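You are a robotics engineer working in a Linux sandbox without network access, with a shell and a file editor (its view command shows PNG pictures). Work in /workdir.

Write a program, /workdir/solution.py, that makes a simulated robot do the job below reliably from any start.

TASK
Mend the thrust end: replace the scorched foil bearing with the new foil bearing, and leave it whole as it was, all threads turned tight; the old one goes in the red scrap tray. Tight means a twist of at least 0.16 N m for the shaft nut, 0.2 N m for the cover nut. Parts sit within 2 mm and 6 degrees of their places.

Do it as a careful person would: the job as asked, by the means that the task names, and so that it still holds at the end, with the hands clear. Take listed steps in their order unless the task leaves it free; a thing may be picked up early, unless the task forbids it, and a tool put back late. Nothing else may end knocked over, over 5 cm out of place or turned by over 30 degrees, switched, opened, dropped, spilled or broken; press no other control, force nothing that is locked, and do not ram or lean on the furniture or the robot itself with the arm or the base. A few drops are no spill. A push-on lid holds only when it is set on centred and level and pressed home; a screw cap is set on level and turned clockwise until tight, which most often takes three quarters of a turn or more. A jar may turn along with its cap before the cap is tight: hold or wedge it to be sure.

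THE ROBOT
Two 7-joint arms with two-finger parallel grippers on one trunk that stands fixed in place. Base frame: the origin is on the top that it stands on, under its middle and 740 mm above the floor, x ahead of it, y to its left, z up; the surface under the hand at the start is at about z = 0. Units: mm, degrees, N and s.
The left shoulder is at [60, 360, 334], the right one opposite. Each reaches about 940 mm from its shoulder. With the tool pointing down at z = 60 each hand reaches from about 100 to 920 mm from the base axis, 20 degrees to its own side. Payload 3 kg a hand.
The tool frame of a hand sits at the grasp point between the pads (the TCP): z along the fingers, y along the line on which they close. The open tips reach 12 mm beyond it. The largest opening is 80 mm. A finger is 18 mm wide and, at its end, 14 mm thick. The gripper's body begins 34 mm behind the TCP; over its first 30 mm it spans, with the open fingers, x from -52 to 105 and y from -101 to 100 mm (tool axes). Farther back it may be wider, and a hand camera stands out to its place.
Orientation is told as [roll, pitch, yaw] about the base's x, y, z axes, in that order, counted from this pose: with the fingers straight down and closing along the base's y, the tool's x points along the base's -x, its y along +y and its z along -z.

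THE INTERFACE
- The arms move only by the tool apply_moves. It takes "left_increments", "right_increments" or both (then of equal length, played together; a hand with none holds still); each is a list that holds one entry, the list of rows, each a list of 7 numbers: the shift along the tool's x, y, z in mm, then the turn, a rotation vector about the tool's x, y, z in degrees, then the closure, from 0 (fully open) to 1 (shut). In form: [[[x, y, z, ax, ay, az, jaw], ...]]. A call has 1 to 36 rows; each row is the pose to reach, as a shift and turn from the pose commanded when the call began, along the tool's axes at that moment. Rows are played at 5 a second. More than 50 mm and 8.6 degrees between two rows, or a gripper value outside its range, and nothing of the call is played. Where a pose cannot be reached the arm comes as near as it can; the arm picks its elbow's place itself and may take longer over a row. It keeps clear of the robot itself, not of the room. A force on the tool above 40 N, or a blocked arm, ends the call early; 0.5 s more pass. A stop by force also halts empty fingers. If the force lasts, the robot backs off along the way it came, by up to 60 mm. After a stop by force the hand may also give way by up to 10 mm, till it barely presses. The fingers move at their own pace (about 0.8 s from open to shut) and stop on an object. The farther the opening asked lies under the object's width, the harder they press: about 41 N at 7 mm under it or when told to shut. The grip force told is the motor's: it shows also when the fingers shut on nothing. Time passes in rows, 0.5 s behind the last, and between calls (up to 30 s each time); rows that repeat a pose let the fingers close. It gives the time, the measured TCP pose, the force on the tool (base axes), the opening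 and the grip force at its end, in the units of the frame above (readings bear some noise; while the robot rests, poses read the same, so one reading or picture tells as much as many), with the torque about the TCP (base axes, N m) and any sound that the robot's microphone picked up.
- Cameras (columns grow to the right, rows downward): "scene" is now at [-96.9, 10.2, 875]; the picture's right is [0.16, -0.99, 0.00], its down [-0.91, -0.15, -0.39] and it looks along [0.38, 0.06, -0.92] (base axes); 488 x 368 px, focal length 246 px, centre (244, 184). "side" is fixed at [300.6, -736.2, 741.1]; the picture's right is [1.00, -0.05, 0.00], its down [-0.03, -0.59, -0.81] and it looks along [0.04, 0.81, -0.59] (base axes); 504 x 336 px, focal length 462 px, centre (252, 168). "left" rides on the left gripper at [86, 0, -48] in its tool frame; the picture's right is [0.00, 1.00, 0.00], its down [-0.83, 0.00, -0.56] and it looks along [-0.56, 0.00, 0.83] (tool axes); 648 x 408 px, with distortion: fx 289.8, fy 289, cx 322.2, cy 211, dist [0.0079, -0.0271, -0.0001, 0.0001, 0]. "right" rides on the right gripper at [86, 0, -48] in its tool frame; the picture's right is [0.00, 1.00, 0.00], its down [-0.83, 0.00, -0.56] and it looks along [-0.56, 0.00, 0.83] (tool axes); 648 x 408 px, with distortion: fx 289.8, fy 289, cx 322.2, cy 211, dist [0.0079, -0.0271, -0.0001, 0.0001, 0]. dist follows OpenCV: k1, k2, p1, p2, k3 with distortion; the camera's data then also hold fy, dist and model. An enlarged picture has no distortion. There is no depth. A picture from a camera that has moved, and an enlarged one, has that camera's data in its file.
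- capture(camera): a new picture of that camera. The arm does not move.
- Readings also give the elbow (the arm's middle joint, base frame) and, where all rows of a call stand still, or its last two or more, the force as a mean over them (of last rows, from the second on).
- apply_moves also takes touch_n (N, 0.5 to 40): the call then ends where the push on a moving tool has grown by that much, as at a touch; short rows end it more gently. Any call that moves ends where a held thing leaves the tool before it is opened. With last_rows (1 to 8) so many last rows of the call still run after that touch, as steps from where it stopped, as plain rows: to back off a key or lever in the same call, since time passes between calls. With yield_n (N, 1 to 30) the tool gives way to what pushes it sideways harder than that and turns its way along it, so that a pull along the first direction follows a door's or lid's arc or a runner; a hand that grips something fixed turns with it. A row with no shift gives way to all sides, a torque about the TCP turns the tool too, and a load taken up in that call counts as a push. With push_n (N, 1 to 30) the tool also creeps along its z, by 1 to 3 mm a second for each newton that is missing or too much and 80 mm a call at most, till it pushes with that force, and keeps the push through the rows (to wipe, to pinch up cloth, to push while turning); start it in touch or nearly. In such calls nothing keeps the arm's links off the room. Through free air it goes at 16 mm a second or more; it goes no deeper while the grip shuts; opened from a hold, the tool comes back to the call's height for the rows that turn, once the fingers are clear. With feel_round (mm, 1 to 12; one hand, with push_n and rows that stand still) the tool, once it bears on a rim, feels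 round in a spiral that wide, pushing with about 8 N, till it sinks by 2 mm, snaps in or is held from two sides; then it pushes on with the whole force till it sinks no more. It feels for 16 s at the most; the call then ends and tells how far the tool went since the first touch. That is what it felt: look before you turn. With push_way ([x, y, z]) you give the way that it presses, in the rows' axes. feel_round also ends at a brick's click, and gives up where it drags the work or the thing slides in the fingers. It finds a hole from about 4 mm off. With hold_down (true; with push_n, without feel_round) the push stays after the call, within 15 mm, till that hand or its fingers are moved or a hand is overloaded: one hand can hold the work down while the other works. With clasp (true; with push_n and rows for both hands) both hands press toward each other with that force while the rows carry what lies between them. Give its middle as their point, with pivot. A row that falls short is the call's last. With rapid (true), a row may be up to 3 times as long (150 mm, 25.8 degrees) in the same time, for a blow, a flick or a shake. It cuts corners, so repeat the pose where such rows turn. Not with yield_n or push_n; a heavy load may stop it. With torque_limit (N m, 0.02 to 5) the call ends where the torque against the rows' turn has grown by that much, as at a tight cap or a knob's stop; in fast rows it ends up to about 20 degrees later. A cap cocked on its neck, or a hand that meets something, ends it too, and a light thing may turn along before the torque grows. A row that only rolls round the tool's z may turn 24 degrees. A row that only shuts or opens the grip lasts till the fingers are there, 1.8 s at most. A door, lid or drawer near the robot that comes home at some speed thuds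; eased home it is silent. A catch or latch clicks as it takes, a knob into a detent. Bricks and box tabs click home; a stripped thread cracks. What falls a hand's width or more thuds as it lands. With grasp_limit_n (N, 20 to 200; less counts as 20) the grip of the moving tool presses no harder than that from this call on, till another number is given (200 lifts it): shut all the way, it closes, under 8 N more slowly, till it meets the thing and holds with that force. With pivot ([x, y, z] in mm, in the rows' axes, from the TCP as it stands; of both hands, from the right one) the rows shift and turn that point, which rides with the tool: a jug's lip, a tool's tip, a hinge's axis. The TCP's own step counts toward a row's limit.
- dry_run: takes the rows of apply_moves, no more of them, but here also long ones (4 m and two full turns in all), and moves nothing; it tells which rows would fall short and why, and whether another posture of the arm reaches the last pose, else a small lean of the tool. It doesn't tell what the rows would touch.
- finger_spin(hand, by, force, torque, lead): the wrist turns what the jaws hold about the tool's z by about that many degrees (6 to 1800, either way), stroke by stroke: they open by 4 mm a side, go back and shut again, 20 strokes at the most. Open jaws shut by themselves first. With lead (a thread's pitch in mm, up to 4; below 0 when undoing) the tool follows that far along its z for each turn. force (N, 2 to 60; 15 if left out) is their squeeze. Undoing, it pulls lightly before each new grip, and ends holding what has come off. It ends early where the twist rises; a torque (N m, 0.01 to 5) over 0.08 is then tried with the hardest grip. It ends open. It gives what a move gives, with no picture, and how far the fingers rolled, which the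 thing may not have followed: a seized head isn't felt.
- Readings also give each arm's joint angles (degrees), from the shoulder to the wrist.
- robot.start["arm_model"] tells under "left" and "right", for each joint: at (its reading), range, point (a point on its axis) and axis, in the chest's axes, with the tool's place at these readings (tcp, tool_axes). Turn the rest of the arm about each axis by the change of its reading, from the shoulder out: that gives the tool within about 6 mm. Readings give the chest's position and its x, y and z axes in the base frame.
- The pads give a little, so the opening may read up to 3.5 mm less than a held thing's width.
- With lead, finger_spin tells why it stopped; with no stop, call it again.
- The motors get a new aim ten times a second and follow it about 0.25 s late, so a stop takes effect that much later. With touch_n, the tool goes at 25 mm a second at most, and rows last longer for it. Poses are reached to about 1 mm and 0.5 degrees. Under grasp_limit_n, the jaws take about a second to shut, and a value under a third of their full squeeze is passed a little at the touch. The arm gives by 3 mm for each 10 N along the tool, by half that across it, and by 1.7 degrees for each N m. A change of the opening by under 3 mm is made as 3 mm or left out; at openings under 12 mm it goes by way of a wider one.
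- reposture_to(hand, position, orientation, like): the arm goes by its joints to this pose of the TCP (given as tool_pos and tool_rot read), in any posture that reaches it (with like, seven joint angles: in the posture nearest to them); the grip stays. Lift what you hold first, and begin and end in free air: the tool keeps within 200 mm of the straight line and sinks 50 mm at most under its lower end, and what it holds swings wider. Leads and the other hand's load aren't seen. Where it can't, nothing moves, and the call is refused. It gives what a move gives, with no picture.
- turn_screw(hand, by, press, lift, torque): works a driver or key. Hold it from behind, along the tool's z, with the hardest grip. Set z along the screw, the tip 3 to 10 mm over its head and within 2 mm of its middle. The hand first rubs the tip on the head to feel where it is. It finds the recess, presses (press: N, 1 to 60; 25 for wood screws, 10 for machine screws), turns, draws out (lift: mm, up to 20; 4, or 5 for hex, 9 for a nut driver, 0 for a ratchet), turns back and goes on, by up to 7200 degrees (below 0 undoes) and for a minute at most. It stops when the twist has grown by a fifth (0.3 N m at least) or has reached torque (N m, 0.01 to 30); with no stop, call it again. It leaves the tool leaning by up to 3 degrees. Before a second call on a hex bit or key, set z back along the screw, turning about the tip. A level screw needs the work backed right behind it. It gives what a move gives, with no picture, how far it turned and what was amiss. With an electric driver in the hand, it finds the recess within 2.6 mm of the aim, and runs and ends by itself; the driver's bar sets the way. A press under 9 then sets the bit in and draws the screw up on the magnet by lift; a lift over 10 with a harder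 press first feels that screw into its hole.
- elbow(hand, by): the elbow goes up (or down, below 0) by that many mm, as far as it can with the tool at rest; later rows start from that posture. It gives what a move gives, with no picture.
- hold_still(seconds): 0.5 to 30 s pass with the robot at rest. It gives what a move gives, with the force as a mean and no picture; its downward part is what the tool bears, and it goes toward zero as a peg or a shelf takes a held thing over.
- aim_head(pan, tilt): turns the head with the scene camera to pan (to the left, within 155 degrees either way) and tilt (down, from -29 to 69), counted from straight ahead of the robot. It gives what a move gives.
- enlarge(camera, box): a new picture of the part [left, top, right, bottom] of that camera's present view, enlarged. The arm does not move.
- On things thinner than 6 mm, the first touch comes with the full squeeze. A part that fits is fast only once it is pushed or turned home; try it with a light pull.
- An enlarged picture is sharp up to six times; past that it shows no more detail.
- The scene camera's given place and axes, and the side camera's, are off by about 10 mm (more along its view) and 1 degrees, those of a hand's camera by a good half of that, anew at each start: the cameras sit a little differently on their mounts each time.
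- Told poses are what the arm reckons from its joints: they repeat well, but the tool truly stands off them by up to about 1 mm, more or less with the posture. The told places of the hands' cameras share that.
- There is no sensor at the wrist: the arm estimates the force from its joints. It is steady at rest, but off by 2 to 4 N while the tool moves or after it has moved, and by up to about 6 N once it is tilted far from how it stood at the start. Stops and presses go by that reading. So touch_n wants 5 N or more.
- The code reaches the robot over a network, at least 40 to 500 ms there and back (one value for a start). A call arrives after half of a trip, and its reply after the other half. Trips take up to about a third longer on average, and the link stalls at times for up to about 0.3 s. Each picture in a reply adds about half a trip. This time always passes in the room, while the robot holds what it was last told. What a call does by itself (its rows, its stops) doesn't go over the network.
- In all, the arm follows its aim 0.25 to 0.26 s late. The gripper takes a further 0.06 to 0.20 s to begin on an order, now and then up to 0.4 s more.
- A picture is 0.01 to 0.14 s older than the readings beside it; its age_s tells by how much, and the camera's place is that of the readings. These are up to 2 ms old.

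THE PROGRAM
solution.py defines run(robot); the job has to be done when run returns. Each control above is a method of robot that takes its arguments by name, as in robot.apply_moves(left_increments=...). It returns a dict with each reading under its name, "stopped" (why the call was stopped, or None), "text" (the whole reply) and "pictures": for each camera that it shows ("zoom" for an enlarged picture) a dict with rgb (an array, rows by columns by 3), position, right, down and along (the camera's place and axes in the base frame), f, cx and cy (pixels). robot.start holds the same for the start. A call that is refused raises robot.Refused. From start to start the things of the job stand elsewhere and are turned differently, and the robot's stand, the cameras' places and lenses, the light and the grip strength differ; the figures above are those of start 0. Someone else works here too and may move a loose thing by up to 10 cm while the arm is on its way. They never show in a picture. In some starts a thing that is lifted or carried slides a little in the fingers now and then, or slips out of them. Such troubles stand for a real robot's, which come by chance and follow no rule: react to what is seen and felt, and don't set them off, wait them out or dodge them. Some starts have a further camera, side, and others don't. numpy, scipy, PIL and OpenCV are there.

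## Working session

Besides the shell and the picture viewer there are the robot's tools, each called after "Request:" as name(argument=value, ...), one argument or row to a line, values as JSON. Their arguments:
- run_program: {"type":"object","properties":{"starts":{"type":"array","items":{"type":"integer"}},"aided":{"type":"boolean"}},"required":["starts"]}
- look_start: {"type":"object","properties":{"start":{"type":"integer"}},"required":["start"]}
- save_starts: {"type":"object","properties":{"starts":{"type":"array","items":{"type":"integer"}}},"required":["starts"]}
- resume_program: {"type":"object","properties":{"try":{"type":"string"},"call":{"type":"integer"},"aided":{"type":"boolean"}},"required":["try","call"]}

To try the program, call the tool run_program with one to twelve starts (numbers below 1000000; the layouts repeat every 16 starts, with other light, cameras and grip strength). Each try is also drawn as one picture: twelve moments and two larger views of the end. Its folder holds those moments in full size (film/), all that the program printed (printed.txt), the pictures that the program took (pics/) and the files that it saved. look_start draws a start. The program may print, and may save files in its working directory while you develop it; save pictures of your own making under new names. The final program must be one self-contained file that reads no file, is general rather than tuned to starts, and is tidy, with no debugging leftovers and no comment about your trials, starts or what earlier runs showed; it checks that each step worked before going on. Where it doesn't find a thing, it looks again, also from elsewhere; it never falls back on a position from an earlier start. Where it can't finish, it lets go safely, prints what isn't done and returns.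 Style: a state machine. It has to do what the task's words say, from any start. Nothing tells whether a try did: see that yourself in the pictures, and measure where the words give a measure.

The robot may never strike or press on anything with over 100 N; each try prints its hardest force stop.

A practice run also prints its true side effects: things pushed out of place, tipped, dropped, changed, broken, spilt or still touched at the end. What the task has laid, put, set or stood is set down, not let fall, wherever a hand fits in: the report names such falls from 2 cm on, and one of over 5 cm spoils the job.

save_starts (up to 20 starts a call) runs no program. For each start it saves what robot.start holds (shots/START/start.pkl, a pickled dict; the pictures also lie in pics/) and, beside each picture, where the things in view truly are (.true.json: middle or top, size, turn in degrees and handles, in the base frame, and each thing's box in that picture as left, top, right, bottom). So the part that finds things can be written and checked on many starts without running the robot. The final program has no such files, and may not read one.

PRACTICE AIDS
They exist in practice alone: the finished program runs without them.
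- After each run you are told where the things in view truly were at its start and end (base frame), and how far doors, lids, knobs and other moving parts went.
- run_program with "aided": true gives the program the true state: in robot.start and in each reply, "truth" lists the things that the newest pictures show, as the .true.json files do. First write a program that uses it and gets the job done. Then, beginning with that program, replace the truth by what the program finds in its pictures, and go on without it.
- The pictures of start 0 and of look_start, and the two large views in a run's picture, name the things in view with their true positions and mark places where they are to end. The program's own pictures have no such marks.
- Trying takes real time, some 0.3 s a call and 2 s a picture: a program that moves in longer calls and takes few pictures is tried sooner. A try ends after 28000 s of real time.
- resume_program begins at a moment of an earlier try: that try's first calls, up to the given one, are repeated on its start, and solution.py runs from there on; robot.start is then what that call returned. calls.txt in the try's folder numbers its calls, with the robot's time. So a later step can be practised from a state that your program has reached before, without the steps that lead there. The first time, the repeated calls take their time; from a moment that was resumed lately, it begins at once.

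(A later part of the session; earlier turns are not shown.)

```bash
cd /workdir && cat dev/src/40_arm.py dev/src/50_room.py
```

```text
# ------------------------------------------------------------------ the arms

MOST_ROWS = 36
WIDEST = 80.0
ROLL_RANGE = 150.0
PITCHES = np.arange(-30.0, 51, 10)                  # beyond these the hand's body meets the bench
FINGERTIPS = lattice([-9, 9], [0], [12])
WRIST_CENTRE = np.array([88.0, 0.0, 207.0])         # from the grasp point: toward the shoulder, aside, up the hand
WRIST_POINTS = np.array([(inward, aside * half, up) for aside in np.linspace(-1, 1, 9) for inward, half, up in (
    (0, 50, 152), (25, 90, 152), (50, 130, 152), (75, 130, 152), (100, 130, 152), (127, 130, 168), (143, 130, 207))])
FOREARM_POINTS = np.array([(inward, aside, max(inward - 72, 0) / 2 - 55)
                           for inward, aside in lattice(np.arange(35, 215, 25), np.linspace(-130, 130, 9))])
PLAIN_POSTURE = [0, -20, 0, 125, 0, 75, 0]
PLAY = np.array([0.6, 0.6, 0.8, 0.4, 0.4, 0.4])     # how far the tool may rest from its aim


class Trouble(Exception):
    """A step did not work; the text says what was seen or felt."""


def pose_at(place, yaw, lean=(0, 0)):
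    return np.array([*place, yaw, *lean], float)


def at_height(pose, z):
    return np.array([*pose[:2], z, *pose[3:]])


def tool_axes(poses):
    lean = np.concatenate([poses[..., 4:], np.zeros_like(poses[..., :1])], -1)
    return turn(lean) @ turn(poses[..., 3:4] * UP) @ TOOL_DOWN


def pose_of(tool, near_yaw):
    hinge = np.cross(tool.axes[:, 2], UP)
    sine = np.linalg.norm(hinge)
    lean = hinge / max(sine, 1e-12) * np.degrees(np.arctan2(sine, -tool.axes[2, 2]))
    yaw = heading((turn(-lean) @ tool.axes @ TOOL_DOWN)[:, 0])
    return pose_at(tool.place, yaw + 360 * np.round((near_yaw - yaw) / 360), lean[:2])


def hand_points(opening):
    """Points on the fingers, palm, camera and flange, in tool axes."""
    finger = [(x, side * (opening / 2 + y), z) for x in (-9, 0, 9) for side in (-1, 1)
              for y, z in ((0, 12), (7, 12), (14, 12), (20, -10), (27, -25))]
    length = np.linspace(-101, 101, 35)
    flange = lattice(np.arange(-45, 46, 5.0), np.arange(-45, 46, 5.0), [-108])
    return np.vstack([finger, lattice(np.linspace(-23, 23, 9), length, [-34]), lattice([-29, 29], length, [-70]),
                      lattice(np.linspace(-53, -27, 6), np.linspace(-18, 18, 7), [-45]),
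                      lattice(np.linspace(70, 108, 7), np.linspace(-14, 14, 5), [-50]),
                      lattice(np.linspace(27, 70, 8), [-4, 4], [-72]),
                      flange[(gap(flange, (0, 0)) < 48) & (abs(flange[:, 0]) > 25)],
                      *(arc(48, z)[::9] for z in (-150, -200, -250, -290))])


def hand_meets(pose, opening, solid):
    """Whether the open hand would brush a cloud of points on its way straight down to a pose."""
    x, y, z = np.moveaxis((solid - pose[:3] - np.arange(0, 61, 12)[:, None, None] * UP) @ tool_axes(pose), -1, 0)
    front = np.array([-np.inf, -45, -34, -72, -50, -np.inf])[np.digitize(x, (-56, -25, 25, 68, 110))]
    at_finger = (abs(x) < 10.5) & (abs(y) > opening / 2 - 1) & (abs(y) < opening / 2 + 27) & (z < 13.5)
    return (at_finger | (z < front + 2)).any()


class Arm:
    """One arm with its hand and camera. `aim` is the pose last commanded, `pose` the one last measured."""

    def __init__(self, robot, name):
        start = robot.start
        self.robot, self.name, self.side = robot, name, 1 if name == "right" else -1
        model = start["arm_model"][name]
        self.shoulder = Frame(start["chest position"], np.transpose(start["chest axes"])).outward(model["point"][0])
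        self.wrist_middle = np.mean(model["range"][6])
        self.read(start)
        self.aim, self.opening = self.pose.copy(), WIDEST
        self.first_tool, self.first_picture = self.tool, start["pictures"][name]
        self.mount, self.calibrated = NO_MOUNT, False
        self.load, self.parked = None, False
        rest = self.shoulder * [1, 1, 0] + 540 * direction(-105.0 * self.side) + 500 * UP
        self.rest = pose_at(rest, self.middle_yaw(rest))
        self.neutral = pose_at(at_height(self.shoulder, 420) + [450, 0, 0], 0)

    def read(self, reply):
        value = lambda key: np.array(reply[f"{self.name}_{key}"], float)
        axes = Rotation.from_euler("xyz", value("tool_rot"), degrees=True).as_matrix() @ TOOL_DOWN
        self.tool = Frame(value("tool_pos"), axes)
        self.pose = pose_of(self.tool, self.azimuth(self.tool.place) - self.side * value("joint angles")[6])
        self.force, self.twist, self.width = value("contact_force"), value("ft_torque")[2], value("gripper_width")
        self.joints = value("joint angles")

    def azimuth(self, place):
        return heading(np.asarray(place)[:2] - self.shoulder[:2])

    def middle_yaw(self, place):
        return self.azimuth(place) - self.side * self.wrist_middle

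    def stances(self, place, pitches, phase=0.0, step=10):
        """Poses at a place for all yaws of the wrist, each pitched about the line on which the fingers close."""
        middle = phase + step * np.round((self.middle_yaw(place) - phase) / step)
        yaw, pitch = lattice(middle + np.arange(-ROLL_RANGE, ROLL_RANGE + 1, step), pitches).T
        return np.column_stack([np.tile(place, (len(yaw), 1)), yaw, pitch[:, None] * direction(yaw + 90)[:, :2]])

    def body(self, poses, opening):
        """For each of the poses: points of hand and load, points of wrist and forearm, and the wrist's centre."""
        points = hand_points(opening)
        if self.load is not None:
            points = np.vstack([points, self.load.in_hand.outward(self.load.shape.points[::3])])
        axes = tool_axes(poses)
        hand = points @ axes.transpose(0, 2, 1) + poses[:, None, :3]
        up, back = -axes[:, :, 2], direction(heading((self.shoulder - poses[:, :3]).T))
        side = np.cross(up, back) / np.linalg.norm(np.cross(up, back), axis=1, keepdims=True)
        wrist_axes = np.stack([np.cross(side, up), side, up], 1)
        wrist, centre = poses[:, None, :3] + WRIST_POINTS @ wrist_axes, poses[:, :3] + WRIST_CENTRE @ wrist_axes
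        forearm = centre[:, None] + FOREARM_POINTS @ np.stack([back, np.cross(UP, back), np.broadcast_to(UP, back.shape)], 1)
        return hand, np.concatenate([wrist, forearm], 1), centre

    def path(self, start, goals, step, angle):
        """Poses through the goals, swinging round the shoulder, at most `step` mm and `angle` degrees apart."""
        poses = []
        for goal in goals:
            a, b = (np.array([gap(p, self.shoulder), self.azimuth(p), *p[2:]]) for p in (start, goal))
            change = b - a
            length = np.linalg.norm([change[0], np.radians(change[1]) * max(a[0], b[0]), change[2]])
            count = int(np.ceil(max(length / step, (abs(change[3]) + np.hypot(*change[4:])) / angle, 1e-3)))
            for radius, azimuth, *rest in a + change * np.arange(1, count + 1)[:, None] / count:
                poses.append(np.array([*(self.shoulder + radius * direction(azimuth))[:2], *rest]))
            start = goal
        return poses

    def rows(self, poses):
        base = Frame(self.aim[:3], tool_axes(self.aim))
        rows, last = [], np.zeros(3)
        for pose in poses:
            vector = Rotation.from_matrix(base.axes.T @ tool_axes(pose)).as_rotvec(degrees=True)
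            axis = vector / max(np.linalg.norm(vector), 1e-9)
            last = vector + 360 * axis * np.round((last - vector) @ axis / 360)
            rows.append(np.round([*base.inward(pose[:3]), *last, 1 - self.opening / WIDEST], 4).tolist())
        return {f"{self.name}_increments": [rows]}

    def reaches(self, goals):
        for coarseness in (1, 1.5, 2.5, 4):
            poses = self.path(self.aim, goals, 50 * coarseness, 15 * coarseness)
            if len(poses) <= MOST_ROWS:
                break
        try:
            return "every row is in reach" in self.robot.dry_run(**self.rows(poses))["text"]
        except self.robot.Refused:
            return False

    def play(self, poses, **options):
        """Run through the poses. True if a touch or a push met something; any other stop is Trouble."""
        for first in range(0, len(poses), MOST_ROWS):
            part = poses[first:first + MOST_ROWS]
            reply = self.robot.apply_moves(**self.rows(part), **options)
            self.read(reply)
            stop = reply["stopped"] or ("out of reach" if "out of reach" in reply["text"] else "")
            if stop and (not options or any(words in stop for words in ("left the tool", "out of reach", "blocked"))):
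                self.aim = self.pose.copy()
                raise Trouble(stop.split("): ")[-1].split(";")[0].split(" (")[0])
            if stop or "push_n" in options:
                self.aim = self.pose.copy() if "push_n" in options else at_height(part[-1], self.pose[2])
                return True
            self.aim = part[-1].copy()
        return False

    def move(self, *goals):
        """Move through free air. Rows count from the aim, so its drift from the measured pose is taken out."""
        poses = self.path(self.aim, goals, 30 if self.load else 45, 8.2)
        self.play(poses + poses[-1:])
        drift = self.pose - self.aim
        self.aim += drift - 0.75 * np.clip(drift, -PLAY, PLAY)

    def slide_to(self, z, step=2.0):
        """Go straight up or down, `step` mm a row, whatever holds the tool back."""
        poses = self.path(self.aim, [at_height(self.aim, z)], step, 8.2)
        self.play(poses + poses[-1:])

    def feel_down(self, z, step=1.4):
        """Go straight down to z, slowly. True if the tool met something first."""
        return self.play(self.path(self.aim, [at_height(self.aim, z)], step, 8.2), touch_n=8)

    def press_down(self, z, force, wiggle):
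        """Go straight down to z, very slowly and rolling to and fro, unless that takes more than a force."""
        poses = self.path(self.aim, [at_height(self.aim, z)], 0.8, 8.2)
        poses += poses[-1:] * (-len(poses) % 4)
        self.play(np.array(poses) + np.outer(np.resize([1, 0, -1, 0], len(poses)), [0, 0, 0, wiggle, 0, 0]), touch_n=force)

    def set_opening(self, opening):
        self.opening = opening
        self.play([self.aim, self.aim])

    def roll(self, opening, yaw, z):
        """Bring the fingers to the opening, then roll the hand to the yaw and on to the height z."""
        self.opening = opening
        poses = self.path(self.aim, [pose_at((*self.aim[:2], z), yaw, self.aim[4:])], 1, 23.5)
        self.play([self.aim] + poses + poses[-1:])

    def unwind(self):
        """Bring the joints back to a plain elbow-up posture; the hand has to be at its `neutral` pose."""
        self.read(self.robot.reposture_to(hand=self.name, position=self.neutral[:3].tolist(), orientation=[0, 0, 0],
                                          like=PLAIN_POSTURE))
        self.aim = self.neutral.copy()

    def holds(self, part):
        return abs(self.width - part.grip.width) < 3.5

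    def look(self, point=None, radius=None):
        """A view from the hand: whole, or enlarged to about `radius` mm round a point."""
        if point is None:
            reply = self.robot.capture(camera=self.name)
        else:
            lens = View(self.first_picture, self.mount)
            point = self.first_tool.outward(self.tool.inward(point))
            half = lens.size / 2 * np.clip(radius / lens.pixel_size(point) / (lens.size[1] / 2), 1 / 6, 1)
            middle = np.clip(lens.project(point), half, lens.size - half)
            reply = self.robot.enlarge(camera=self.name, box=[int(v) for v in (*(middle - half), *(middle + half))])
        return View(reply["pictures"][self.name if point is None else "zoom"], self.mount, self.pose, self.width)


# ------------------------------------------------------------------ what stands where, and ways round it

HOME, PERCHED, HELD = "in its seat", "on its post, but not home", "in the hand"
LOOSE, SCRAPPED, LOST = "lying loose", "in the scrap tray", "not found"
ON_POST = (HOME, PERCHED)
THREAD_LENGTH, THREAD_PITCH = 7.0, 1.0


class Grip(NamedTuple):
    height: float       # of the grasp point over the part's foot
    width: float        # of the fingers on the part
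    opening: float      # of the fingers clear of it


class Record(NamedTuple):
    """Wide views of the bench, and where the movable things were in them."""
    views: list
    clouds: dict


class Part:
    """A part of the job.

    seat: its foot in the fixture's frame; entry: the foot's height where it first meets its post;
    grips: how to take it upright, then other ways for when it has tumbled; twist: how tight a nut has to be.
    A held part is `askew` if it may not sit straight in the fingers.
    """

    def __init__(self, name, shape, seat, entry, grips, twist=None, status=HOME):
        self.name, self.shape, self.seat, self.entry = name, shape, np.array(seat, float), entry
        self.grips, self.grip, self.twist, self.status = grips, grips[0], twist, status
        self.frame, self.in_hand, self.askew = None, None, False
        self.rest = self.seat[2] + (THREAD_LENGTH if twist else 0)

    @property
    def cloud(self):
        return self.frame.outward(self.shape.points)

    @property
    def floor(self):
        return max(self.cloud[:, 2].min(), 0)


def block(frame, half, top):
    return frame.outward(lattice([-half[0], half[0]], [-half[1], half[1]], [0, top]))


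def distance_to_segment(points, a, b):
    along = np.clip((points - a) @ (b - a) / ((b - a) @ (b - a)), 0, 1)
    return np.linalg.norm(points - a - along[..., None] * (b - a), axis=-1)


class Room:
    """The bench as known so far. It judges hand poses by the room they leave and finds the ways between them."""

    def __init__(self, arms, head, parts):
        self.parts = parts
        self.fixture = self.tray = self.easel = None
        self.shunned = []       # poses at which something went wrong
        self.bare = np.zeros(BENCH_SHAPE, bool)
        self.unknown = np.full(BENCH_SHAPE, TALLEST, np.float32)
        self.robot_parts = [(np.zeros(3), 100 * UP, 55), (100 * UP, np.array(head, float), 30)]
        for arm in arms:
            foot = arm.shoulder * [1, 1, 0]
            self.robot_parts += [(foot, arm.shoulder + 40 * UP, 65), (foot + [0, 0, 45], foot + [-70, 0, 45], 92)]
        self.by_robot = self.robot_gap(CELLS) < 75

    def robot_gap(self, points):
        return np.min([distance_to_segment(points, a, b) - radius for a, b, radius in self.robot_parts], 0)

    def survey(self, views):
        """Map the bare top and all that stands on it beside the things of the job."""
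        self.easel, known = easel_in(views), []
        if self.fixture:
            housing = self.fixture.outward(np.vstack([arc(HOUSING_RADIUS + 3, z) for z in (PLATE_TOP, HOUSING_TOP)]))
            known = [np.vstack([housing, block(self.fixture, [PLATE_HALF + 2] * 2, PLATE_TOP + 5),
                                block(self.fixture, (68, 35), FIXTURE_TOP)]), *self.clouds().values()]
        self.bare, self.unknown = carve(views, known)
        self.unknown[self.by_robot | (CELLS[..., 0] < 30)] = 0

    def clouds(self):
        """Point clouds round the known things that can be moved."""
        clouds = {part: part.frame.outward((part.shape.points - part.shape.middle) * 1.1 + part.shape.middle)
                  for part in self.standing_parts()}
        clouds["tray"] = block(self.tray, TRAY_HALF + 4, TRAY_RIM)
        if self.easel:
            clouds["easel"] = self.easel.outward(easel_points(4))
        return clouds

    def in_tray(self, points, border=0):
        return (abs(self.tray.inward(points)[..., :2]) < TRAY_HALF - border).all(-1)

    def standing_parts(self, without=None):
        return [part for part in self.parts if part is not without and part.frame and part.status not in (HELD, LOST)]

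    def is_taken(self, shape, frame):
        """Whether a shape at this frame would fill the space of the housing or of a known part."""
        solid = frame.outward(shape.solid)
        radii = gap(solid, self.fixture.place)
        inside = [(radii > BORE_RADIUS) & (radii < HOUSING_RADIUS - 3) & (solid[:, 2] < HOUSING_TOP - 3)]
        inside += [part.shape.contains(part.frame.inward(solid)) for part in self.standing_parts()]
        return np.any(inside, 0).mean() > 0.15

    def known_heights(self, parts):
        """The heights of the fixture, the tray and these parts."""
        heights = np.zeros(BENCH_SHAPE, np.float32)

        def rise(where, z):
            heights[:] = np.maximum(heights, where * z)

        if self.fixture:
            x, y, _ = np.moveaxis(abs(self.fixture.inward(CELLS)), -1, 0)
            rise(np.maximum(x, y) < PLATE_HALF, PLATE_TOP)
            rise(np.hypot(x - PLATE_HALF + 13, y - PLATE_HALF + 13) < 8, PLATE_TOP + 9)
            rise(np.hypot(x, y) < HOUSING_RADIUS, HOUSING_TOP)
            rise(np.hypot(x, y) < 8, SHAFT_TOP)
            rise(np.hypot(x - STUD_OFFSET, y) < 4, STUD_TOP)
        if self.tray:
            rise(self.in_tray(CELLS, -2), np.where(self.in_tray(CELLS, 7), TRAY_FLOOR, TRAY_RIM))
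        for part in parts:
            cells, levels = np.column_stack(cell_of(part.cloud)[::-1]).astype(np.int32), np.round(part.cloud[:, 2])
            for z in np.unique(levels):
                rise(cv2.fillConvexPoly(np.zeros(BENCH_SHAPE, np.uint8), cv2.convexHull(cells[levels >= z]), 1), z)
        return heights

    def other_heights(self):
        """The heights of what is no part of the job: the easel and all that is unknown."""
        if self.easel is None:
            return self.unknown
        slack, local = 2 if self.fixture else 25, self.easel.inward(CELLS)[..., :2]
        card = np.minimum((local[..., 0] + EASEL_HALF[0] + slack) / EASEL_LEAN, 1) * (EASEL_TOP + 5)
        return np.maximum(self.unknown, card * (abs(local) < EASEL_HALF + slack).all(-1), dtype=np.float32)

    def heights(self, without=None):
        return np.maximum(self.other_heights(), self.known_heights(self.standing_parts(without)))

    def ground(self):
        """The heights of the faces that are wide enough for a part to lie on."""
        heights = self.known_heights([part for part in self.parts if part.status in ON_POST])
        return cv2.morphologyEx(heights, cv2.MORPH_OPEN, disc(4))

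    def footings(self, place, span):
        """The place at each of the commonest levels of the ground round it, the lowest first."""
        levels = Counter(self.ground()[gap(CELLS, place) < span]).most_common(2) or [(0, 0)]
        return [at_height(place, level) for level, _ in sorted(levels)]

    def changes(self, record, views, shape):
        """Places where the views differ from those on record for no known reason, the likeliest first."""
        now, explained = self.clouds(), []
        for thing in {*now, *record.clouds}:
            clouds = [clouds[thing] for clouds in (now, record.clouds) if thing in clouds]
            if len(clouds) < 2 or np.linalg.norm(clouds[0].mean(0) - clouds[1].mean(0)) > 4:
                explained += clouds
        middles, scores = CELLS + self.ground()[..., None] * UP + shape.middle, [np.zeros(BENCH_SHAPE)] * 2
        for view in views:
            earlier = min(record.views, key=lambda other: abs(other.pose - view.pose).max())
            strange = view.changes(earlier) * (1 - cv2.dilate(view.covered(explained + view.fingers()), disc(1)))
            scores.append(ring_mean(view.sample(strange, middles), 0, min(0.8 * shape.radius, 35)))
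        score = np.sort(scores, 0)[-3:].mean(0) * np.where(self.bare | (self.unknown < 45), 1, 0.5)
        found = peaks([score], shape.radius + 10, 4)
        return [place for place, value in found if value > 0.5 * found[0][1]]

    def clear_heights(self, arm, poses):
        """For each pose, the height of the grasp point at which the arm passes over everything."""
        heights, (hand, links, _) = self.heights(), arm.body(poses, max(arm.opening, arm.width))
        needs = [(cv2.dilate(heights, disc(margin / CELL))[cell_of(points)] - points[..., 2]).max(1)
                 for points, margin in ((hand, 15), (links, 10 + LINK_MARGIN))]
        return np.maximum(*needs) + poses[:, 2] + 18

    def route(self, arm, goal):
        """Straight up, across on a taut line over all that is in the way, and straight down to the goal."""
        if gap(arm.aim, goal) < 4 and abs(arm.aim[3:] - goal[3:]).max() < 3:
            return [at_height(goal, max(goal[2], arm.aim[2])), goal]
        poses = np.array([arm.aim] + arm.path(arm.aim, [goal], 15, 8))
        poses[:, 2] = np.maximum(poses[:, 2], self.clear_heights(arm, poses))
        corners = [0]
        while corners[-1] < len(poses) - 1:
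            ahead = np.arange(corners[-1] + 1, len(poses))
            corners.append(ahead[np.argmax((poses[ahead, 2] - poses[corners[-1], 2] - 0.5) / (ahead - corners[-1]))])
        return [poses[0], *poses[corners], poses[-1], goal]

    def rate(self, arm, poses, opening, above=0.0, without=None):
        """The cost of each pose for the arm; infinite where it meets something that stands higher than `above`."""
        heights, (hand, links, wrist) = self.heights(without), arm.body(poses, opening)

        def clear(points, margin):
            under = cv2.dilate(heights, disc(margin / CELL))[cell_of(points)]
            return ((points[..., 2] > under + 2) | (under <= above + 1)).all(1)

        margins = np.max([margin * (clear(hand, margin) & clear(links, 2 * margin + LINK_MARGIN)) for margin in MARGINS], 0)
        stretch, lowest = np.linalg.norm(wrist - arm.shoulder, axis=1), np.hstack([hand, links])[..., 2].min(1)
        costs = (np.interp(margins, (1, 3, 10, 30), (200, 70, 25, 0)) + 0.02 * abs(poses[:, 3] - arm.aim[3])
                 + 0.12 * np.maximum(abs(poses[:, 3] - arm.middle_yaw(poses[0])) - 50, 0)
                 + 0.7 * np.maximum(65 - self.robot_gap(np.hstack([hand[:, ::5], links[:, ::3]])).min(1), 0)
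                 + 2 * np.maximum(250 - stretch, 0) + np.maximum(stretch - 690, 0))
        for pose in self.shunned:
            costs += 90 * (abs(poses - pose) < [25, 25, np.inf, 22, 12, 12]).all(1)
        return np.where((margins == 0) | (stretch < 222) | (stretch > 730) | (lowest < -1), np.inf, costs)

    def best_in_reach(self, arm, poses, costs, tries=40):
        """Index of the cheapest of the poses that the arm can get to from above, or None."""
        for _ in range(tries):
            best = costs.argmin()
            if np.isinf(costs[best]):
                break
            pose = poses[best]
            if arm.reaches(self.route(arm, at_height(pose, pose[2] + 90)) + [pose]):
                return best
            costs = costs + 30 * (abs(poses - pose) <= [20, 20, 20, 12, 7, 7]).all(1)
            costs[best] = np.inf
        return None

    def choose(self, arm, poses, costs, opening, above=0.0, tries=40):
        """The best of the poses that leaves room round the hand and is in reach, or None."""
        best = self.best_in_reach(arm, poses, costs + self.rate(arm, poses, opening, above), tries)
        return None if best is None else poses[best]

    def free_spots(self, part, arms, saved_for=None):
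        """Bare places to stand a part on: near the fixture, with room to work, and well within reach of these arms.

        A part that has to be righted gets more room. The best place for the part `saved_for` is left free.
        """
        cells, radius, more = CELLS[::4, ::4], part.shape.radius, 100 * part.askew
        room, headroom = (CELL * cv2.distanceTransform(free.astype(np.uint8), cv2.DIST_L2, 5)[::4, ::4]
                          for free in (self.bare, self.other_heights() < 45))
        away = gap(cells, self.fixture.place)
        good = (room > radius + 20) & (away > 130 + radius) & (self.robot_gap(cells) > 120)
        good &= gap(cells, self.tray.place) > 110 + radius
        costs = (abs(away - 130 - more) + 1.5 * np.maximum(radius + 120 + more / 2 - headroom, 0)
                 + np.maximum(radius + 60 - room, 0) + 3 * np.maximum(radius + 180 - self.robot_gap(cells), 0))
        taken = [(other, other.frame.place) for other in self.standing_parts()]
        taken += zip([saved_for], self.free_spots(saved_for, arms)) if saved_for else []
        for other, place in taken:
            space = gap(cells, place) - radius - other.shape.radius
            good &= space > 25
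            costs += 12 * np.maximum(45 + more / 3 - space, 0)
        for reach in (gap(cells, arm.shoulder) for arm in arms):
            good &= (reach > 285) & (reach < 700)
            costs += 1.5 * np.maximum(350 + more - reach, 0) + 6 * np.maximum(abs(reach - 480) - 165, 0)
        while good.any():
            place = cells[good][costs[good].argmin()]
            good &= gap(cells, place) > 45
            yield place

    def is_bare(self, view, place, carried):
        """Whether a wide view from the hand that carries a part still shows the bare top round a place."""
        top = view.colours()["top"]
        shown = 1 - view.covered([*view.fingers(), (view.tool @ carried.in_hand).outward(carried.shape.points)])
        seen = view.sample(cv2.erode(shown, disc(8)), CELLS) > 0.9
        seen &= gap(CELLS, place) < carried.shape.radius + 25
        covered = seen & (view.sample(top, CELLS) < 0.5)
        if covered.sum() * CELL ** 2 < 250:
            return True
        self.bare &= ~covered
        return False
```

```bash
cd /workdir && cat dev/src/10_view.py dev/src/20_shapes.py dev/src/30_bench.py
```

```text
# ------------------------------------------------------------------ pictures

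class View:
    """A picture and its camera. `mount` corrects the told camera pose (mm and degrees, camera axes)."""

    def __init__(self, picture, mount=NO_MOUNT, pose=None, opening=0.0):
        self.picture, self.pose, self.opening = picture, pose, opening
        self.tool = None if pose is None else Frame(pose[:3], tool_axes(pose))
        self.rgb = picture["rgb"]
        told = Rotation.from_matrix(np.column_stack([picture[k] for k in ("right", "down", "along")]))
        self.camera = Frame(picture["position"], told.as_matrix()) @ Frame(mount[:3], turn(mount[3:]))
        self.focal = np.array([picture["f"], picture.get("fy", picture["f"])])
        self.centre = np.array([picture["cx"], picture["cy"]]) - 0.5
        self.k1, self.k2 = picture.get("dist", (0.0, 0.0))[:2]
        self.size = np.array(self.rgb.shape[1::-1])
        self._edges = {}

    def remounted(self, mount):
        return View(self.picture, mount, self.pose, self.opening)

    def project(self, points):
        local = self.camera.inward(points)
        flat = local[..., :2] / np.maximum(local[..., 2:], 1e-3)
        r2 = np.minimum(flat[..., :1] ** 2 + flat[..., 1:] ** 2, 2.0)
        return flat * (1 + r2 * (self.k1 + r2 * self.k2)) * self.focal + self.centre

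    def shows(self, points, border=3):
        pixels = self.project(points)
        return ((pixels >= border) & (pixels <= self.size - 1 - border)).all(-1)

    def pixel_size(self, point):
        return max(self.camera.inward(point)[2], 1.0) / self.focal[0]

    def sample(self, image, points):
        """Values of an image of this view's size at a two-way array of points; zero outside it."""
        pixels = np.clip(self.project(points), -9, 9999).astype(np.float32)
        return cv2.remap(image, pixels[..., 0], pixels[..., 1], cv2.INTER_LINEAR)

    def covered(self, clouds):
        """Mask of the pixels that lie within the outline of any of these point clouds."""
        mask = np.zeros(self.rgb.shape[:2], np.float32)
        for cloud in clouds:
            if self.shows(cloud).any():
                cv2.fillConvexPoly(mask, cv2.convexHull(self.project(cloud).astype(np.int32)), 1.0)
        return mask

    def fingers(self):
        """Point clouds round the two fingers."""
        return [self.tool.outward(lattice([-11, 11], side * (self.opening / 2 + np.array([0, 24])), [-25, -5, 13]))
                for side in (-1, 1)]

    def tones(self, blur):
        return cv2.GaussianBlur(np.log(self.rgb.astype(np.float32) + 12), (0, 0), blur)

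    def edges(self, blur):
        """Structure tensor (xx, xy, yy) of the colour gradient, scaled to the height of a step."""
        if blur not in self._edges:
            gx, gy = (cv2.Sobel(self.tones(blur), cv2.CV_32F, d, 1 - d, scale=0.31 * blur) for d in (1, 0))
            self._edges[blur] = np.dstack([(a * b).mean(-1) for a, b in ((gx, gx), (gx, gy), (gy, gy))])
        return self._edges[blur]

    def changes(self, earlier):
        """How surely each pixel differs from an earlier view from the same pose; what may be shade counts less."""
        lens = np.array([[self.focal[0], 0, self.centre[0]], [0, self.focal[1], self.centre[1]], [0, 0, 1]])
        warp = lens @ self.camera.axes.T @ earlier.camera.axes @ np.linalg.inv(lens)
        now = self.tones(1.0)
        then = cv2.warpPerspective(earlier.tones(1.0), warp, tuple(self.size), borderMode=cv2.BORDER_REPLICATE)
        then += np.median(now - then, (0, 1))
        excess = np.maximum(now - cv2.dilate(then, disc(1)), cv2.erode(then, disc(1)) - now).max(-1)
        shade = ((now - then).max(-1) < 0) & ((now - then).min(-1) > -0.7) & (np.ptp(now - then, axis=-1) < 0.15)
        return np.clip((excess - 0.1) / 0.15, 0, 1) * np.where(shade, 0.4, 1).astype(np.float32)

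    def colours(self):
        """Masks of the colours that matter, judged against the brown top in the same wide picture."""
        tones = self.tones(0.7)
        warm, pink, light = tones[..., 0] - tones[..., 2], tones[..., 0] - tones[..., 1], tones.mean(-1)
        brown = (warm > 0.25) & (pink > 0.3 * warm) & (pink < 0.75 * warm)
        if brown.mean() > 0.02:
            warm, pink, light = (c - np.median(c[brown]) for c in (warm, pink, light))
        else:
            warm, pink, light = warm - 0.5, pink - 0.24, light - np.median(light)
        rose = pink - 0.48 * warm
        tensor = self.edges(1.5)
        smooth = tensor[..., 0] + tensor[..., 2] < 0.15 ** 2
        masks = {
            "top": smooth & (abs(warm) < 0.25) & (abs(rose) < 0.07) & (light > -0.7),
            "red": (rose > 0.14) & (warm > 0.1),
            "green": (rose < -0.13) & (warm < -0.25),
            "blue": warm < -0.9,
            "dark": (warm < -0.15) & (warm > -0.95) & (light < -0.25),
            "pale": (abs(warm + 0.5) < 0.3) & (abs(rose) < 0.11) & (light > 0),
        }
        return {name: mask.astype(np.float32) for name, mask in masks.items()}


# ------------------------------------------------------------------ shapes, and fitting them to pictures

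def arc(radius, z, x=0.0, y=0.0, start=0.0, end=360.0):
    count = max(int((end - start) / 360 * (28 + 2.5 * radius)), 3)
    return radius * direction(np.linspace(start, end, count)) + [x, y, z]


def rounded(corners, z):
    """Closed outline around a ring of (x, y, radius) circles, in steps of about 2 mm."""
    rim = np.vstack([arc(r, z, x, y) for x, y, r in corners])
    rim = rim[cv2.convexHull(rim[:, :2].astype(np.float32), returnPoints=False)[:, 0]]
    rim = np.vstack([rim, rim[:1]])
    along = np.r_[0, np.cumsum(np.linalg.norm(np.diff(rim, axis=0), axis=1))]
    steps = np.linspace(0, along[-1], int(along[-1] / 2))
    return np.column_stack([np.interp(steps, along, c) for c in rim.T])


def rims(profile):
    return [arc(r, z) for r, z in profile]


class Shape:
    """A turned body, given by its (radius, height) profile and the lines that show on it.

    tipping: the tilt from which it still falls back upright; tilts: how else it may come to rest;
    paint: (colour, inner radius, outer radius, height) of the rings by which it is spotted.
    """
    CELL = 0.1
    is_round = True

    def __init__(self, profile, lines, tipping, tilts, paint=()):
        self.profile, self.tipping, self.tilts, self.paint = np.array(profile, float), tipping, (0, *tilts), paint
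        self.points = np.vstack([(line[1:] + line[:-1]) / 2 for line in lines])
        self.tangents = np.vstack([np.diff(line, axis=0) for line in lines])
        self.radius, self.height = gap(self.points, (0, 0)).max(), self.points[:, 2].max()
        self.middle = self.height / 2 * UP
        section = np.zeros((int(self.height / self.CELL) + 9, int(self.radius / self.CELL) + 9), np.uint8)
        cv2.fillPoly(section, [np.round(self.profile / self.CELL).astype(np.int32) + [0, 4]], 1)
        self.section = cv2.erode(section, disc(2)) > 0
        grid = lattice(*[np.arange(-self.radius, self.radius, 4)] * 2, np.arange(1, self.height, 4))
        self.solid = np.vstack([self.points[::2], grid[self.contains(grid)]])

    def unrest(self, tilts):
        """The cost of letting go at these tilts: best nearly upright, else near a low tilt at which it rests."""
        tumbled = 40 + (self.tilts[1:] + 2 * abs(tilts[..., None] - self.tilts[1:])).min(-1)
        return np.where(tilts < self.tipping, 30 * tilts / self.tipping, tumbled)

    def postures(self, place, tilts):
        """The frames in which the shape may lie on a place, at each of these tilts."""
        frames = []
        for tilt in tilts:
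            level = tilt in (0, 180)
            yaws = [0] if level and self.is_round else range(0, 180 if level else 360, 20)
            for yaw, roll in lattice(yaws, [0] if level or self.is_round else [-20, 0, 20]):
                axes = turn(yaw * UP) @ turn([tilt, 0, 0]) @ turn(roll * UP)
                frames.append(Frame(place - axes @ self.middle * [1, 1, 0] - (self.points @ axes[2]).min() * UP, axes))
        return frames

    def contains(self, points):
        row = np.clip(points[..., 2] / self.CELL + 4.5, 0, self.section.shape[0] - 1).astype(int)
        column = np.minimum(gap(points, (0, 0)) / self.CELL + 0.5, self.section.shape[1] - 1).astype(int)
        return self.section[row, column]

    def outline(self, frame, view):
        """The edge points that the view shows apart from each other, and their normals in the picture."""
        eye = frame.inward(view.camera.place)
        points, tangents = [self.points], [self.tangents]
        for (r, z0), (r1, z1) in zip(self.profile[:-1], self.profile[1:]):
            if r == r1 and z0 - z1 > 3 and gap(eye, (0, 0)) > 1.5 * r:
                heights = np.arange(z1 + 0.5, z0, max(1.0, (z0 - z1) / 16))[:, None] * UP
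                for side in (-1, 1):
                    points.append(r * direction(heading(eye) + side * np.degrees(np.arccos(r / gap(eye, (0, 0))))) + heights)
                    tangents.append(np.tile(UP, (len(heights), 1)))
        points, tangents = np.vstack(points), np.vstack(tangents)
        sight = (eye - points) / np.linalg.norm(eye - points, axis=1, keepdims=True)
        rays = points[:, None] + sight[:, None] * np.geomspace(0.5, 70, 60)[:, None]
        seen = ~self.contains(rays).any(1) & view.shows(frame.outward(points))
        if view.tool is not None:
            x, y, z = np.moveaxis(view.tool.inward(frame.outward(rays)), -1, 0)
            seen &= ~((abs(x) < 9.5) & (abs(y) > view.opening / 2 - 0.3) & (z < 12.5)
                      & (abs(y) < view.opening / 2 + 15)).any(1)
        points, tangents = frame.outward(points[seen]), tangents[seen] @ frame.axes.T
        cells = np.round(view.project(points) * view.pixel_size(frame.place) / 0.7) @ [1, 4096]
        apart = np.sort(np.unique(cells, return_index=True)[1])
        points, tangents = points[apart], tangents[apart]
        along = view.project(points + 0.02 * tangents) - view.project(points)
        along /= np.linalg.norm(along, axis=1, keepdims=True) + 1e-12
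        return points, np.column_stack([-along[:, 1], along[:, 0]])


FAIR_MATCH, GOOD_MATCH, SURE_MATCH = 0.2, 0.3, 0.38
PROPPED_HANDICAP = 0.04     # by how much a free fit has to beat one of a thing at rest on the level
STUD_OFFSET = 53.0
STUD_TOP, SHAFT_TOP, HOUSING_TOP, HOUSING_RADIUS, BORE_RADIUS = 146.2, 116.8, 70.0, 66.0, 22.0
PLATE_HALF, PLATE_TOP, FLANGE_TOP, FIXTURE_TOP = 85.0, 8.0, 128.0, 152.0


def thumb_nut(bore):
    profile = [(bore + 1, 0), (bore, 1), (bore, 14), (bore + 1, 15), (12, 15), (13, 14), (13, 6), (12, 5), (8, 5), (8, 1), (7, 0)]
    return Shape(profile, rims(profile), 32, (50, 90, 180))


def foil_bearing(marks):
    profile = [(7.6, 0), (7.6, 30), (25, 30), (25, 16), (17.5, 16), (17.5, 0)]
    return Shape(profile, rims(profile) + [arc(r, 30) for r in marks], 35, (65, 90, 180), [("green", 12, 23, 30)])


def thrust_runner():
    profile = [(8.3, 0), (7.3, 1), (7.3, 19), (8.3, 20), (11, 20), (12, 19), (12, 6), (26, 6), (27, 5), (27, 1), (26, 0)]
    return Shape(profile, rims(profile), 67, (135, 180))


class Cover(Shape):
    """A cup, mouth down, under a flange with two ears and a knob."""
    is_round = False

    def __init__(self):
        knob, mouth = [(11.5, 80), (12.9, 78.5), (12.9, 58)], [(33.5, 0), (29.7, 0)]
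        flange = [line for z in (52, 58) for line in (
            rounded([(-STUD_OFFSET, 0, 13), (0, 0, 35), (STUD_OFFSET, 0, 13)], z),
            arc(3.5, z, -STUD_OFFSET), arc(3.5, z, STUD_OFFSET))]
        super().__init__([(0, 80), *knob, (33.5, 58), (33.5, 52), *mouth, (29.7, 52), (0, 52)],
                         rims(knob + mouth) + flange, 28, (88, 135, 180), [("dark", 0, 10, 80), ("blue", 22, 32, 58)])

    def contains(self, points):
        x, y, z = np.moveaxis(abs(points - 55 * UP), -1, 0)
        along = np.clip(x - 0.456 * y, 0, STUD_OFFSET)
        in_flange = (z < 2.8) & (np.hypot(x - along, y) < 34.7 - 22 * along / STUD_OFFSET)
        return super().contains(points) | in_flange & (np.hypot(x - STUD_OFFSET, y) > 3.8)


COVER, RUNNER, COVER_NUT, SHAFT_NUT = Cover(), thrust_runner(), thumb_nut(3.3), thumb_nut(4.3)
OLD_BEARING, NEW_BEARING = foil_bearing((10.9, 14.8, 18.1, 21.1, 24.0)), foil_bearing((10.9, 24.0))


def match(view, points, normals, pivot, moves, blur):
    """How well the outline lies on edges after each of the moves (shift and small turn about pivot)."""
    if len(points) < 20:
        return np.zeros(len(moves))
    turns = Rotation.from_rotvec(moves[:, 3:], degrees=True).as_matrix()
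    moved = (points - pivot) @ turns.transpose(0, 2, 1) + (pivot + moves[:, :3])[:, None]
    xx, xy, yy = np.moveaxis(view.sample(view.edges(blur), moved), -1, 0)
    nx, ny = normals.T.astype(np.float32)
    across = np.maximum(xx * nx * nx + 2 * xy * nx * ny + yy * ny * ny, 0)
    strength = np.sqrt(across) - np.sqrt(np.maximum(xx + yy - across, 0))
    return np.sqrt(np.clip(strength, 0, 0.8)).mean(1)


def fit(views, shape, guesses, span, axes=np.eye(3)):
    """Best frame of the shape near any of the guesses, and how well it matches (0 to 0.9).

    span: how far to search along and about `axes`, in mm and degrees (10 at most); zero holds that freedom.
    """
    span = np.array(span, float)
    per_mm = np.r_[1, 1, 1, [np.degrees(1 / shape.radius)] * 3]
    random = np.random.default_rng(0)

    def rank(frame, outlines, moves, width, stride):
        """The best frame and its match, and the moves in order of merit, with edges blurred to `width` mm."""
        pivot = frame.outward(shape.height * UP)
        in_base = np.hstack([moves[:, :3] @ axes.T, moves[:, 3:] @ axes.T])
        scores = np.zeros(len(moves))
        for view, (points, normals) in zip(views, outlines):
            blur = float(np.clip(1.4 ** np.round(np.log(width / view.pixel_size(pivot)) / np.log(1.4)), 1, 8))
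            for k in range(0, len(moves), 2000):
                scores[k:k + 2000] += match(view, points[::stride], normals[::stride], pivot, in_base[k:k + 2000], blur)
        order = np.argsort(-scores)
        shift, spin = in_base[order[0], :3], turn(in_base[order[0], 3:])
        best = Frame(pivot + shift + spin @ (frame.place - pivot), spin @ frame.axes)
        return best, scores[order[0]] / len(views), moves[order]

    def refine(frame):
        for width in (0.4 * step, 0.12):
            outlines = [shape.outline(frame, view) for view in views]
            mean, spread = np.zeros(6), np.diag((per_mm * 2 * width * (span > 0)) ** 2)
            for _ in range(9):
                moves = np.vstack([mean, random.multivariate_normal(mean, spread, 40 * np.count_nonzero(span) + 1)])
                best, score, moves = rank(frame, outlines, moves * (span > 0), width, 2 if width > 0.12 else 1)
                elite = moves[:len(moves) // 6 + 1]
                spread = 0.3 * spread + 0.7 * (elite - mean).T @ (elite - mean) / len(elite)
                mean = elite.mean(0)
            frame = best
        return frame, score

    step = 0.7
    while np.prod(2 * np.floor(span / per_mm / step) + 1) > 9000 / len(guesses) ** 0.4:
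        step *= 1.15
    grid = lattice(*[np.arange(-n, n + 1) for n in np.floor(span / per_mm / step)]) * per_mm * step
    rough = [rank(guess, [shape.outline(guess, view) for view in views], grid, 0.6 * step, 3)[:2] for guess in guesses]
    return best_of(refine(frame) for frame, _ in sorted(rough, key=lambda found: -found[1])[:6])


def fit_lying(views, shape, places, span):
    """Best frame of a shape that has fallen within `span` of the places (the lowest first), and its match."""
    resting = [frame for place in places for frame in shape.postures(place, shape.tilts)]
    frame, score = fit(views, shape, resting, [span, span, 0, 0, 0, 10])
    propped = [fit(views, shape, [frame], [4, 4, 3, 10, 10, 10 * (not shape.is_round)])]
    if FAIR_MATCH < propped[0][1] < SURE_MATCH + PROPPED_HANDICAP:
        place = at_height(frame.outward(shape.middle), places[0][2] + 4)
        propped.append(fit(views, shape, shape.postures(place, range(10, 180, 20)), [12, 12, 8, 10, 10, 10]))
    return best_of([(frame, score), *((frame, rival - PROPPED_HANDICAP) for frame, rival in propped)])


def best_of(fits):
    return max(fits, key=lambda found: found[1])


def calibrate(views, anchor, features, mount):
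    """The camera's mount and the frame `anchor` that best explain the views, and the mean miss in mm.

    features: (shape, frame) of the things that are fixed in the anchor's frame.
    """
    def moved(change):
        return Frame(anchor.place + [*change[:2], 0], turn(change[2] * UP) @ anchor.axes)

    def misses(values):
        frame = moved(values[6:])
        off = [(view.remounted(values[:6]).project(frame.outward(top)) - pixel) * view.pixel_size(frame.outward(top))
               for view, top, pixel in sightings]
        return np.concatenate([*off, values * np.repeat([0.02, 0.15, 0.001], 3)])

    values = np.r_[mount, 0, 0, 0]
    for span in (22, 7, 2.5):
        sightings = []
        for view in (view.remounted(values[:6]) for view in views):
            for shape, local in features:
                frame, top = moved(values[6:]) @ local, shape.height * UP
                if view.shows(frame.outward(top), 25):
                    frame, score = fit([view], shape, [frame], [span, span, 0, 0, 0, 0])
                    if score > FAIR_MATCH:
                        sightings.append((view, local.outward(top), view.project(frame.outward(top))))
        if len(sightings) < max(4, len(views) * len(features) / 2):
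            return mount, anchor, np.inf
        values = least_squares(misses, values, loss="soft_l1", f_scale=0.3).x
    return values[:6], moved(values[6:]), abs(misses(values)[:-9]).mean()


# ------------------------------------------------------------------ the bench top

CELL = 2.5
BENCH_LOW, BENCH_HIGH = np.array([-60.0, -700.0]), np.array([780.0, 700.0])
BENCH_SHAPE = tuple(((BENCH_HIGH - BENCH_LOW) / CELL).astype(int))
CELLS = np.dstack([BENCH_LOW + CELL * np.dstack(np.indices(BENCH_SHAPE)), np.zeros(BENCH_SHAPE)])
TALLEST = 300.0
MARGINS, LINK_MARGIN = (1, 3, 6, 10, 15, 22, 30), 15
TRAY_HALF, TRAY_RIM, TRAY_FLOOR = np.array([65.0, 60.0]), 35.0, 4.0
EASEL_HALF, EASEL_LEAN, EASEL_TOP = np.array([96.5, 210.0]), 134.0, 265.0


def cell_of(points):
    index = np.round((np.asarray(points)[..., :2] - BENCH_LOW) / CELL).astype(int)
    return np.clip(index[..., 0], 0, BENCH_SHAPE[0] - 1), np.clip(index[..., 1], 0, BENCH_SHAPE[1] - 1)


def ring_mean(image, inner, outer):
    reach = int(outer / CELL)
    radii = CELL * np.hypot(*(np.indices((2 * reach + 1,) * 2) - reach))
    kernel = ((radii >= inner) & (radii <= outer)).astype(np.float32)
    return cv2.filter2D(image, -1, kernel / kernel.sum(), borderType=cv2.BORDER_CONSTANT)


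def peaks(scores, spacing, count):
    """The cells with the highest scores in any view, ranked by all views together, and those scores."""
    best, votes = np.max(scores, 0), sum(cv2.dilate(score.astype(np.float32), disc(5)) for score in scores)
    found = []
    for _ in range(count):
        near = best * (gap(CELLS, CELLS.reshape(-1, 3)[votes.argmax()]) < 25) * (votes > 0)
        if near.max() > 0.2:
            found.append((CELLS.reshape(-1, 3)[near.argmax()], near.max()))
            votes[gap(CELLS, found[-1][0]) < spacing] = 0
    return found


def spot(views, shape, level=0.0):
    """Likely places of a shape that stands upright at a level, by its colours and the bare top round it."""
    scores, inner = [], 1.5 * PLATE_HALF if level else shape.radius + 12
    for view in views:
        colours = view.colours()
        score = 0.4 + 0.6 * np.minimum(ring_mean(view.sample(colours["top"], CELLS), inner, inner + 20) / 0.35, 1)
        for colour, *radii, z in shape.paint:
            score *= ring_mean(view.sample(colours[colour], CELLS + (level + z) * UP), *radii)
        scores.append(score)
    return [place + level * UP for place, _ in peaks(scores, 2 * shape.radius + 15, 4)]


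def tray_points(margin):
    return lattice(*(np.linspace(-half, half, 6) for half in TRAY_HALF + margin), [1, TRAY_RIM - 1])


def easel_points(margin):
    """The leaflet on its easel: a card that leans back over a flat foot."""
    (x, y), (up, across) = EASEL_HALF + margin, lattice(np.linspace(0, 1, 9), np.linspace(-1, 1, 11)).T
    card = np.column_stack([up * (EASEL_LEAN + 2 * margin) - x, across * y, up * EASEL_TOP])
    return np.vstack([card, lattice(np.linspace(-x, x, 6), np.linspace(-y, y, 8), [2])])


def lay_over(views, masks, solid, low, high):
    """The level frame, with (x, y, yaw) from low to high, in which a solid best fills the masks, and how well."""
    points = np.vstack([solid(-4), solid(4)])
    weights = np.repeat([2, -1.2], len(points) // 2) / len(points)
    best, spans = np.add(high, low) / 2, np.subtract(high, low) / 2
    for step in (28, 8, 4, 1.5):
        steps = np.array([step, step, np.degrees(step / gap(points, (0, 0)).max())])
        tries = best + lattice(*[np.arange(-n, n + 1) for n in np.round(spans / steps)]) * steps
        clouds = points @ turn(tries[:, 2:] * UP).transpose(0, 2, 1) + (tries * [1, 1, 0])[:, None]
        scores = np.array([view.sample(mask, clouds) @ weights for view, mask in zip(views, masks)])
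        best, spans = tries[scores.sum(0).argmax()], 2.5 * steps
    return Frame(best * [1, 1, 0]).turned(best[2]), scores[:, scores.sum(0).argmax()]


def tray_in(views):
    """The red tray's frame as these views show it, or None."""
    masks = [view.colours()["red"] for view in views]
    fits = [lay_over(views, masks, tray_points, (*BENCH_LOW, yaw - 40), (*BENCH_HIGH, yaw + 40)) for yaw in (0, 90)]
    frame, scores = max(fits, key=lambda found: found[1].sum())
    return frame if scores.max() > 0.38 else None


def easel_in(views):
    """The frame of the leaflet's easel, which faces the robot, as these views show it, or None."""
    masks = [colours["pale"] - colours["top"] for colours in (view.colours() for view in views)]
    frame, scores = lay_over(views, masks, easel_points, (250, -500, -60), (BENCH_HIGH[0], 500, 60))
    return frame if np.median(scores) > 0.15 else None


def carve(views, known):
    """Where the top is bare, and how high unknown things may stand on it.

    Space is empty wherever some view looks through it at the bare top or at one of the `known` point clouds.
    """
    cells = CELLS[::2, ::2]
    levels = np.arange(0, TALLEST + 1, 15)
    bare = np.zeros(BENCH_SHAPE, bool)
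    empty = np.zeros((len(levels), *cells.shape[:2]), bool)
    for view in views:
        top = cv2.morphologyEx(view.colours()["top"], cv2.MORPH_OPEN, disc(4))
        bare |= view.sample(top, CELLS) > 0.5
        clear = cv2.dilate(np.maximum(top, view.covered(known)), disc(2))
        for k, z in enumerate(levels):
            empty[k] |= view.sample(clear, cells + z * UP) > 0.5
    empty[-1] = True
    heights = cv2.medianBlur(levels[empty.argmax(0)].astype(np.float32), 3)
    return bare, np.kron(heights, np.ones((2, 2), np.float32))
```

```bash
cd /workdir && cat dev/build.sh && sed -n 236,266p dev/src/60_job.py && cat dev/lint.py && dev/build.sh && python3 dev/lint.py; wc -l solution.py; ls runs 2>/dev/null | tail -5; ls
```

```text
#!/bin/bash
cd /workdir
python - "$@" <<'PY'
import glob,sys
s="\n\n\n".join(open(f).read().strip("\n") for f in sorted(glob.glob("dev/src/*.py")))+"\n"
for extra in sys.argv[1:]:
    s+=open("dev/tail.py" if extra=="dev" else extra).read()
open("solution.py","w").write(s); compile(s,"solution.py","exec"); print(len(s.split("\n")),"lines")
PY
            return State.STOW
        self.lower_and_let_go(part, pose, part.grip.width + 8)
        return State.PLAN

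    # ---- states: building up

    def fetch(self):
        part, shape = self.part, self.part.shape
        first = self.scrapper if part is self.old else self.right
        for arm in (first, self.left if first is self.right else self.right):
            self.use_afresh(arm)
            pose = self.grasp_pose(part)
            if pose is not None:
                break
        else:
            raise Trouble("neither hand can get at it")
        if not arm.calibrated:
            part.frame = self.calibrate_on(part.frame, [(shape, Frame((0, 0, 0)))], shape.height, 70)
            return State.FETCH
        arm.set_opening(part.grip.opening)
        planned, grasp = part.frame, part.frame.inverse() @ Frame(pose[:3], tool_axes(pose))
        for more, span in ((60, 14), (0, 4)):
            self.hover(pose, more)
            self.see_loose(part, span)
            if gap(part.frame.place, planned.place) > 8 or slant(part.frame.axes[:, 2] @ planned.axes) > 8:
                return State.FETCH
            pose = pose_of(part.frame @ grasp, pose[3])
        arm.move(at_height(pose, arm.aim[2]))
        self.shut_on(part, pose, loosely=part.frame.tilt > 6 or abs(grasp.place @ grasp.axes)[0] > 3)
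        self.take_up(part, part.frame)
        arm.slide_to(arm.aim[2] + 15, 5)
import ast,sys,builtins,re
s=open('/workdir/solution.py').read(); t=ast.parse(s)
defined=set(dir(builtins)); attrs=set(); used=set(); usedattr=set()
for n in ast.walk(t):
    if isinstance(n,(ast.FunctionDef,ast.ClassDef)): defined.add(n.name); attrs.add(n.name)
    elif isinstance(n,ast.Name): (used if isinstance(n.ctx,ast.Load) else defined).add(n.id)
    elif isinstance(n,ast.arg): defined.add(n.arg)
    elif isinstance(n,ast.alias): defined.add((n.asname or n.name).split('.')[0])
    elif isinstance(n,ast.ExceptHandler) and n.name: defined.add(n.name)
    elif isinstance(n,ast.Attribute):
        if isinstance(n.ctx,ast.Store): attrs.add(n.attr)
        elif not (isinstance(n.value,ast.Name) and n.value.id in('np','cv2','Rotation','State')): usedattr.add(n.attr)
print('undefined',used-defined); print('unused',defined-used-set(dir(builtins))-usedattr); print('attrs unknown',sorted(usedattr-attrs)); print('attrs unused',attrs-usedattr-used)
print('long',[i+1 for i,l in enumerate(s.split('\n')) if len(l)>125])
1701 lines
undefined set()
unused {'MAP', 'STOW', 'RECOVER', 'DONE', 'SURVEY', 'search', '__matmul__', 'plan', 'tighten', 'UNSCREW', 'LIFT_OFF', 'SCRAP', 'SEARCH', 'inspect', '_', 'INSPECT', 'recover', 'unscrew', 'give_up', 'GIVE_UP', 'RETIRE', 'SEAT', 'FETCH', 'scrap', 'TIGHTEN', 'PLAN', 'fetch', 'CALIBRATE', 'retire', 'lift_off', 'RECORD'}
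attrs unknown ['CELL', 'Refused', 'T', '_replace', 'all', 'any', 'append', 'apply_moves', 'argmax', 'argmin', 'as_matrix', 'as_rotvec', 'astype', 'capture', 'copy', 'default_rng', 'dry_run', 'enlarge', 'get', 'hold_still', 'insert', 'inv', 'is_round', 'items', 'join', 'lower', 'max', 'mean', 'min', 'most_common', 'multivariate_normal', 'norm', 'pop', 'reposture_to', 'reshape', 'split', 'start', 'sum', 'tolist', 'transpose', 'values', 'x']
attrs unused {'give_up', 'scrap', 'search', '__matmul__', 'fetch', 'plan', 'retire', 'inspect', 'tighten', 'lift_off', 'recover', 'unscrew'}
long [277]
1700 solution.py
027_start56
027_start58
027_start59
027_start61
027_start63
dev
pics
runs
shots
solution.py
start0
```

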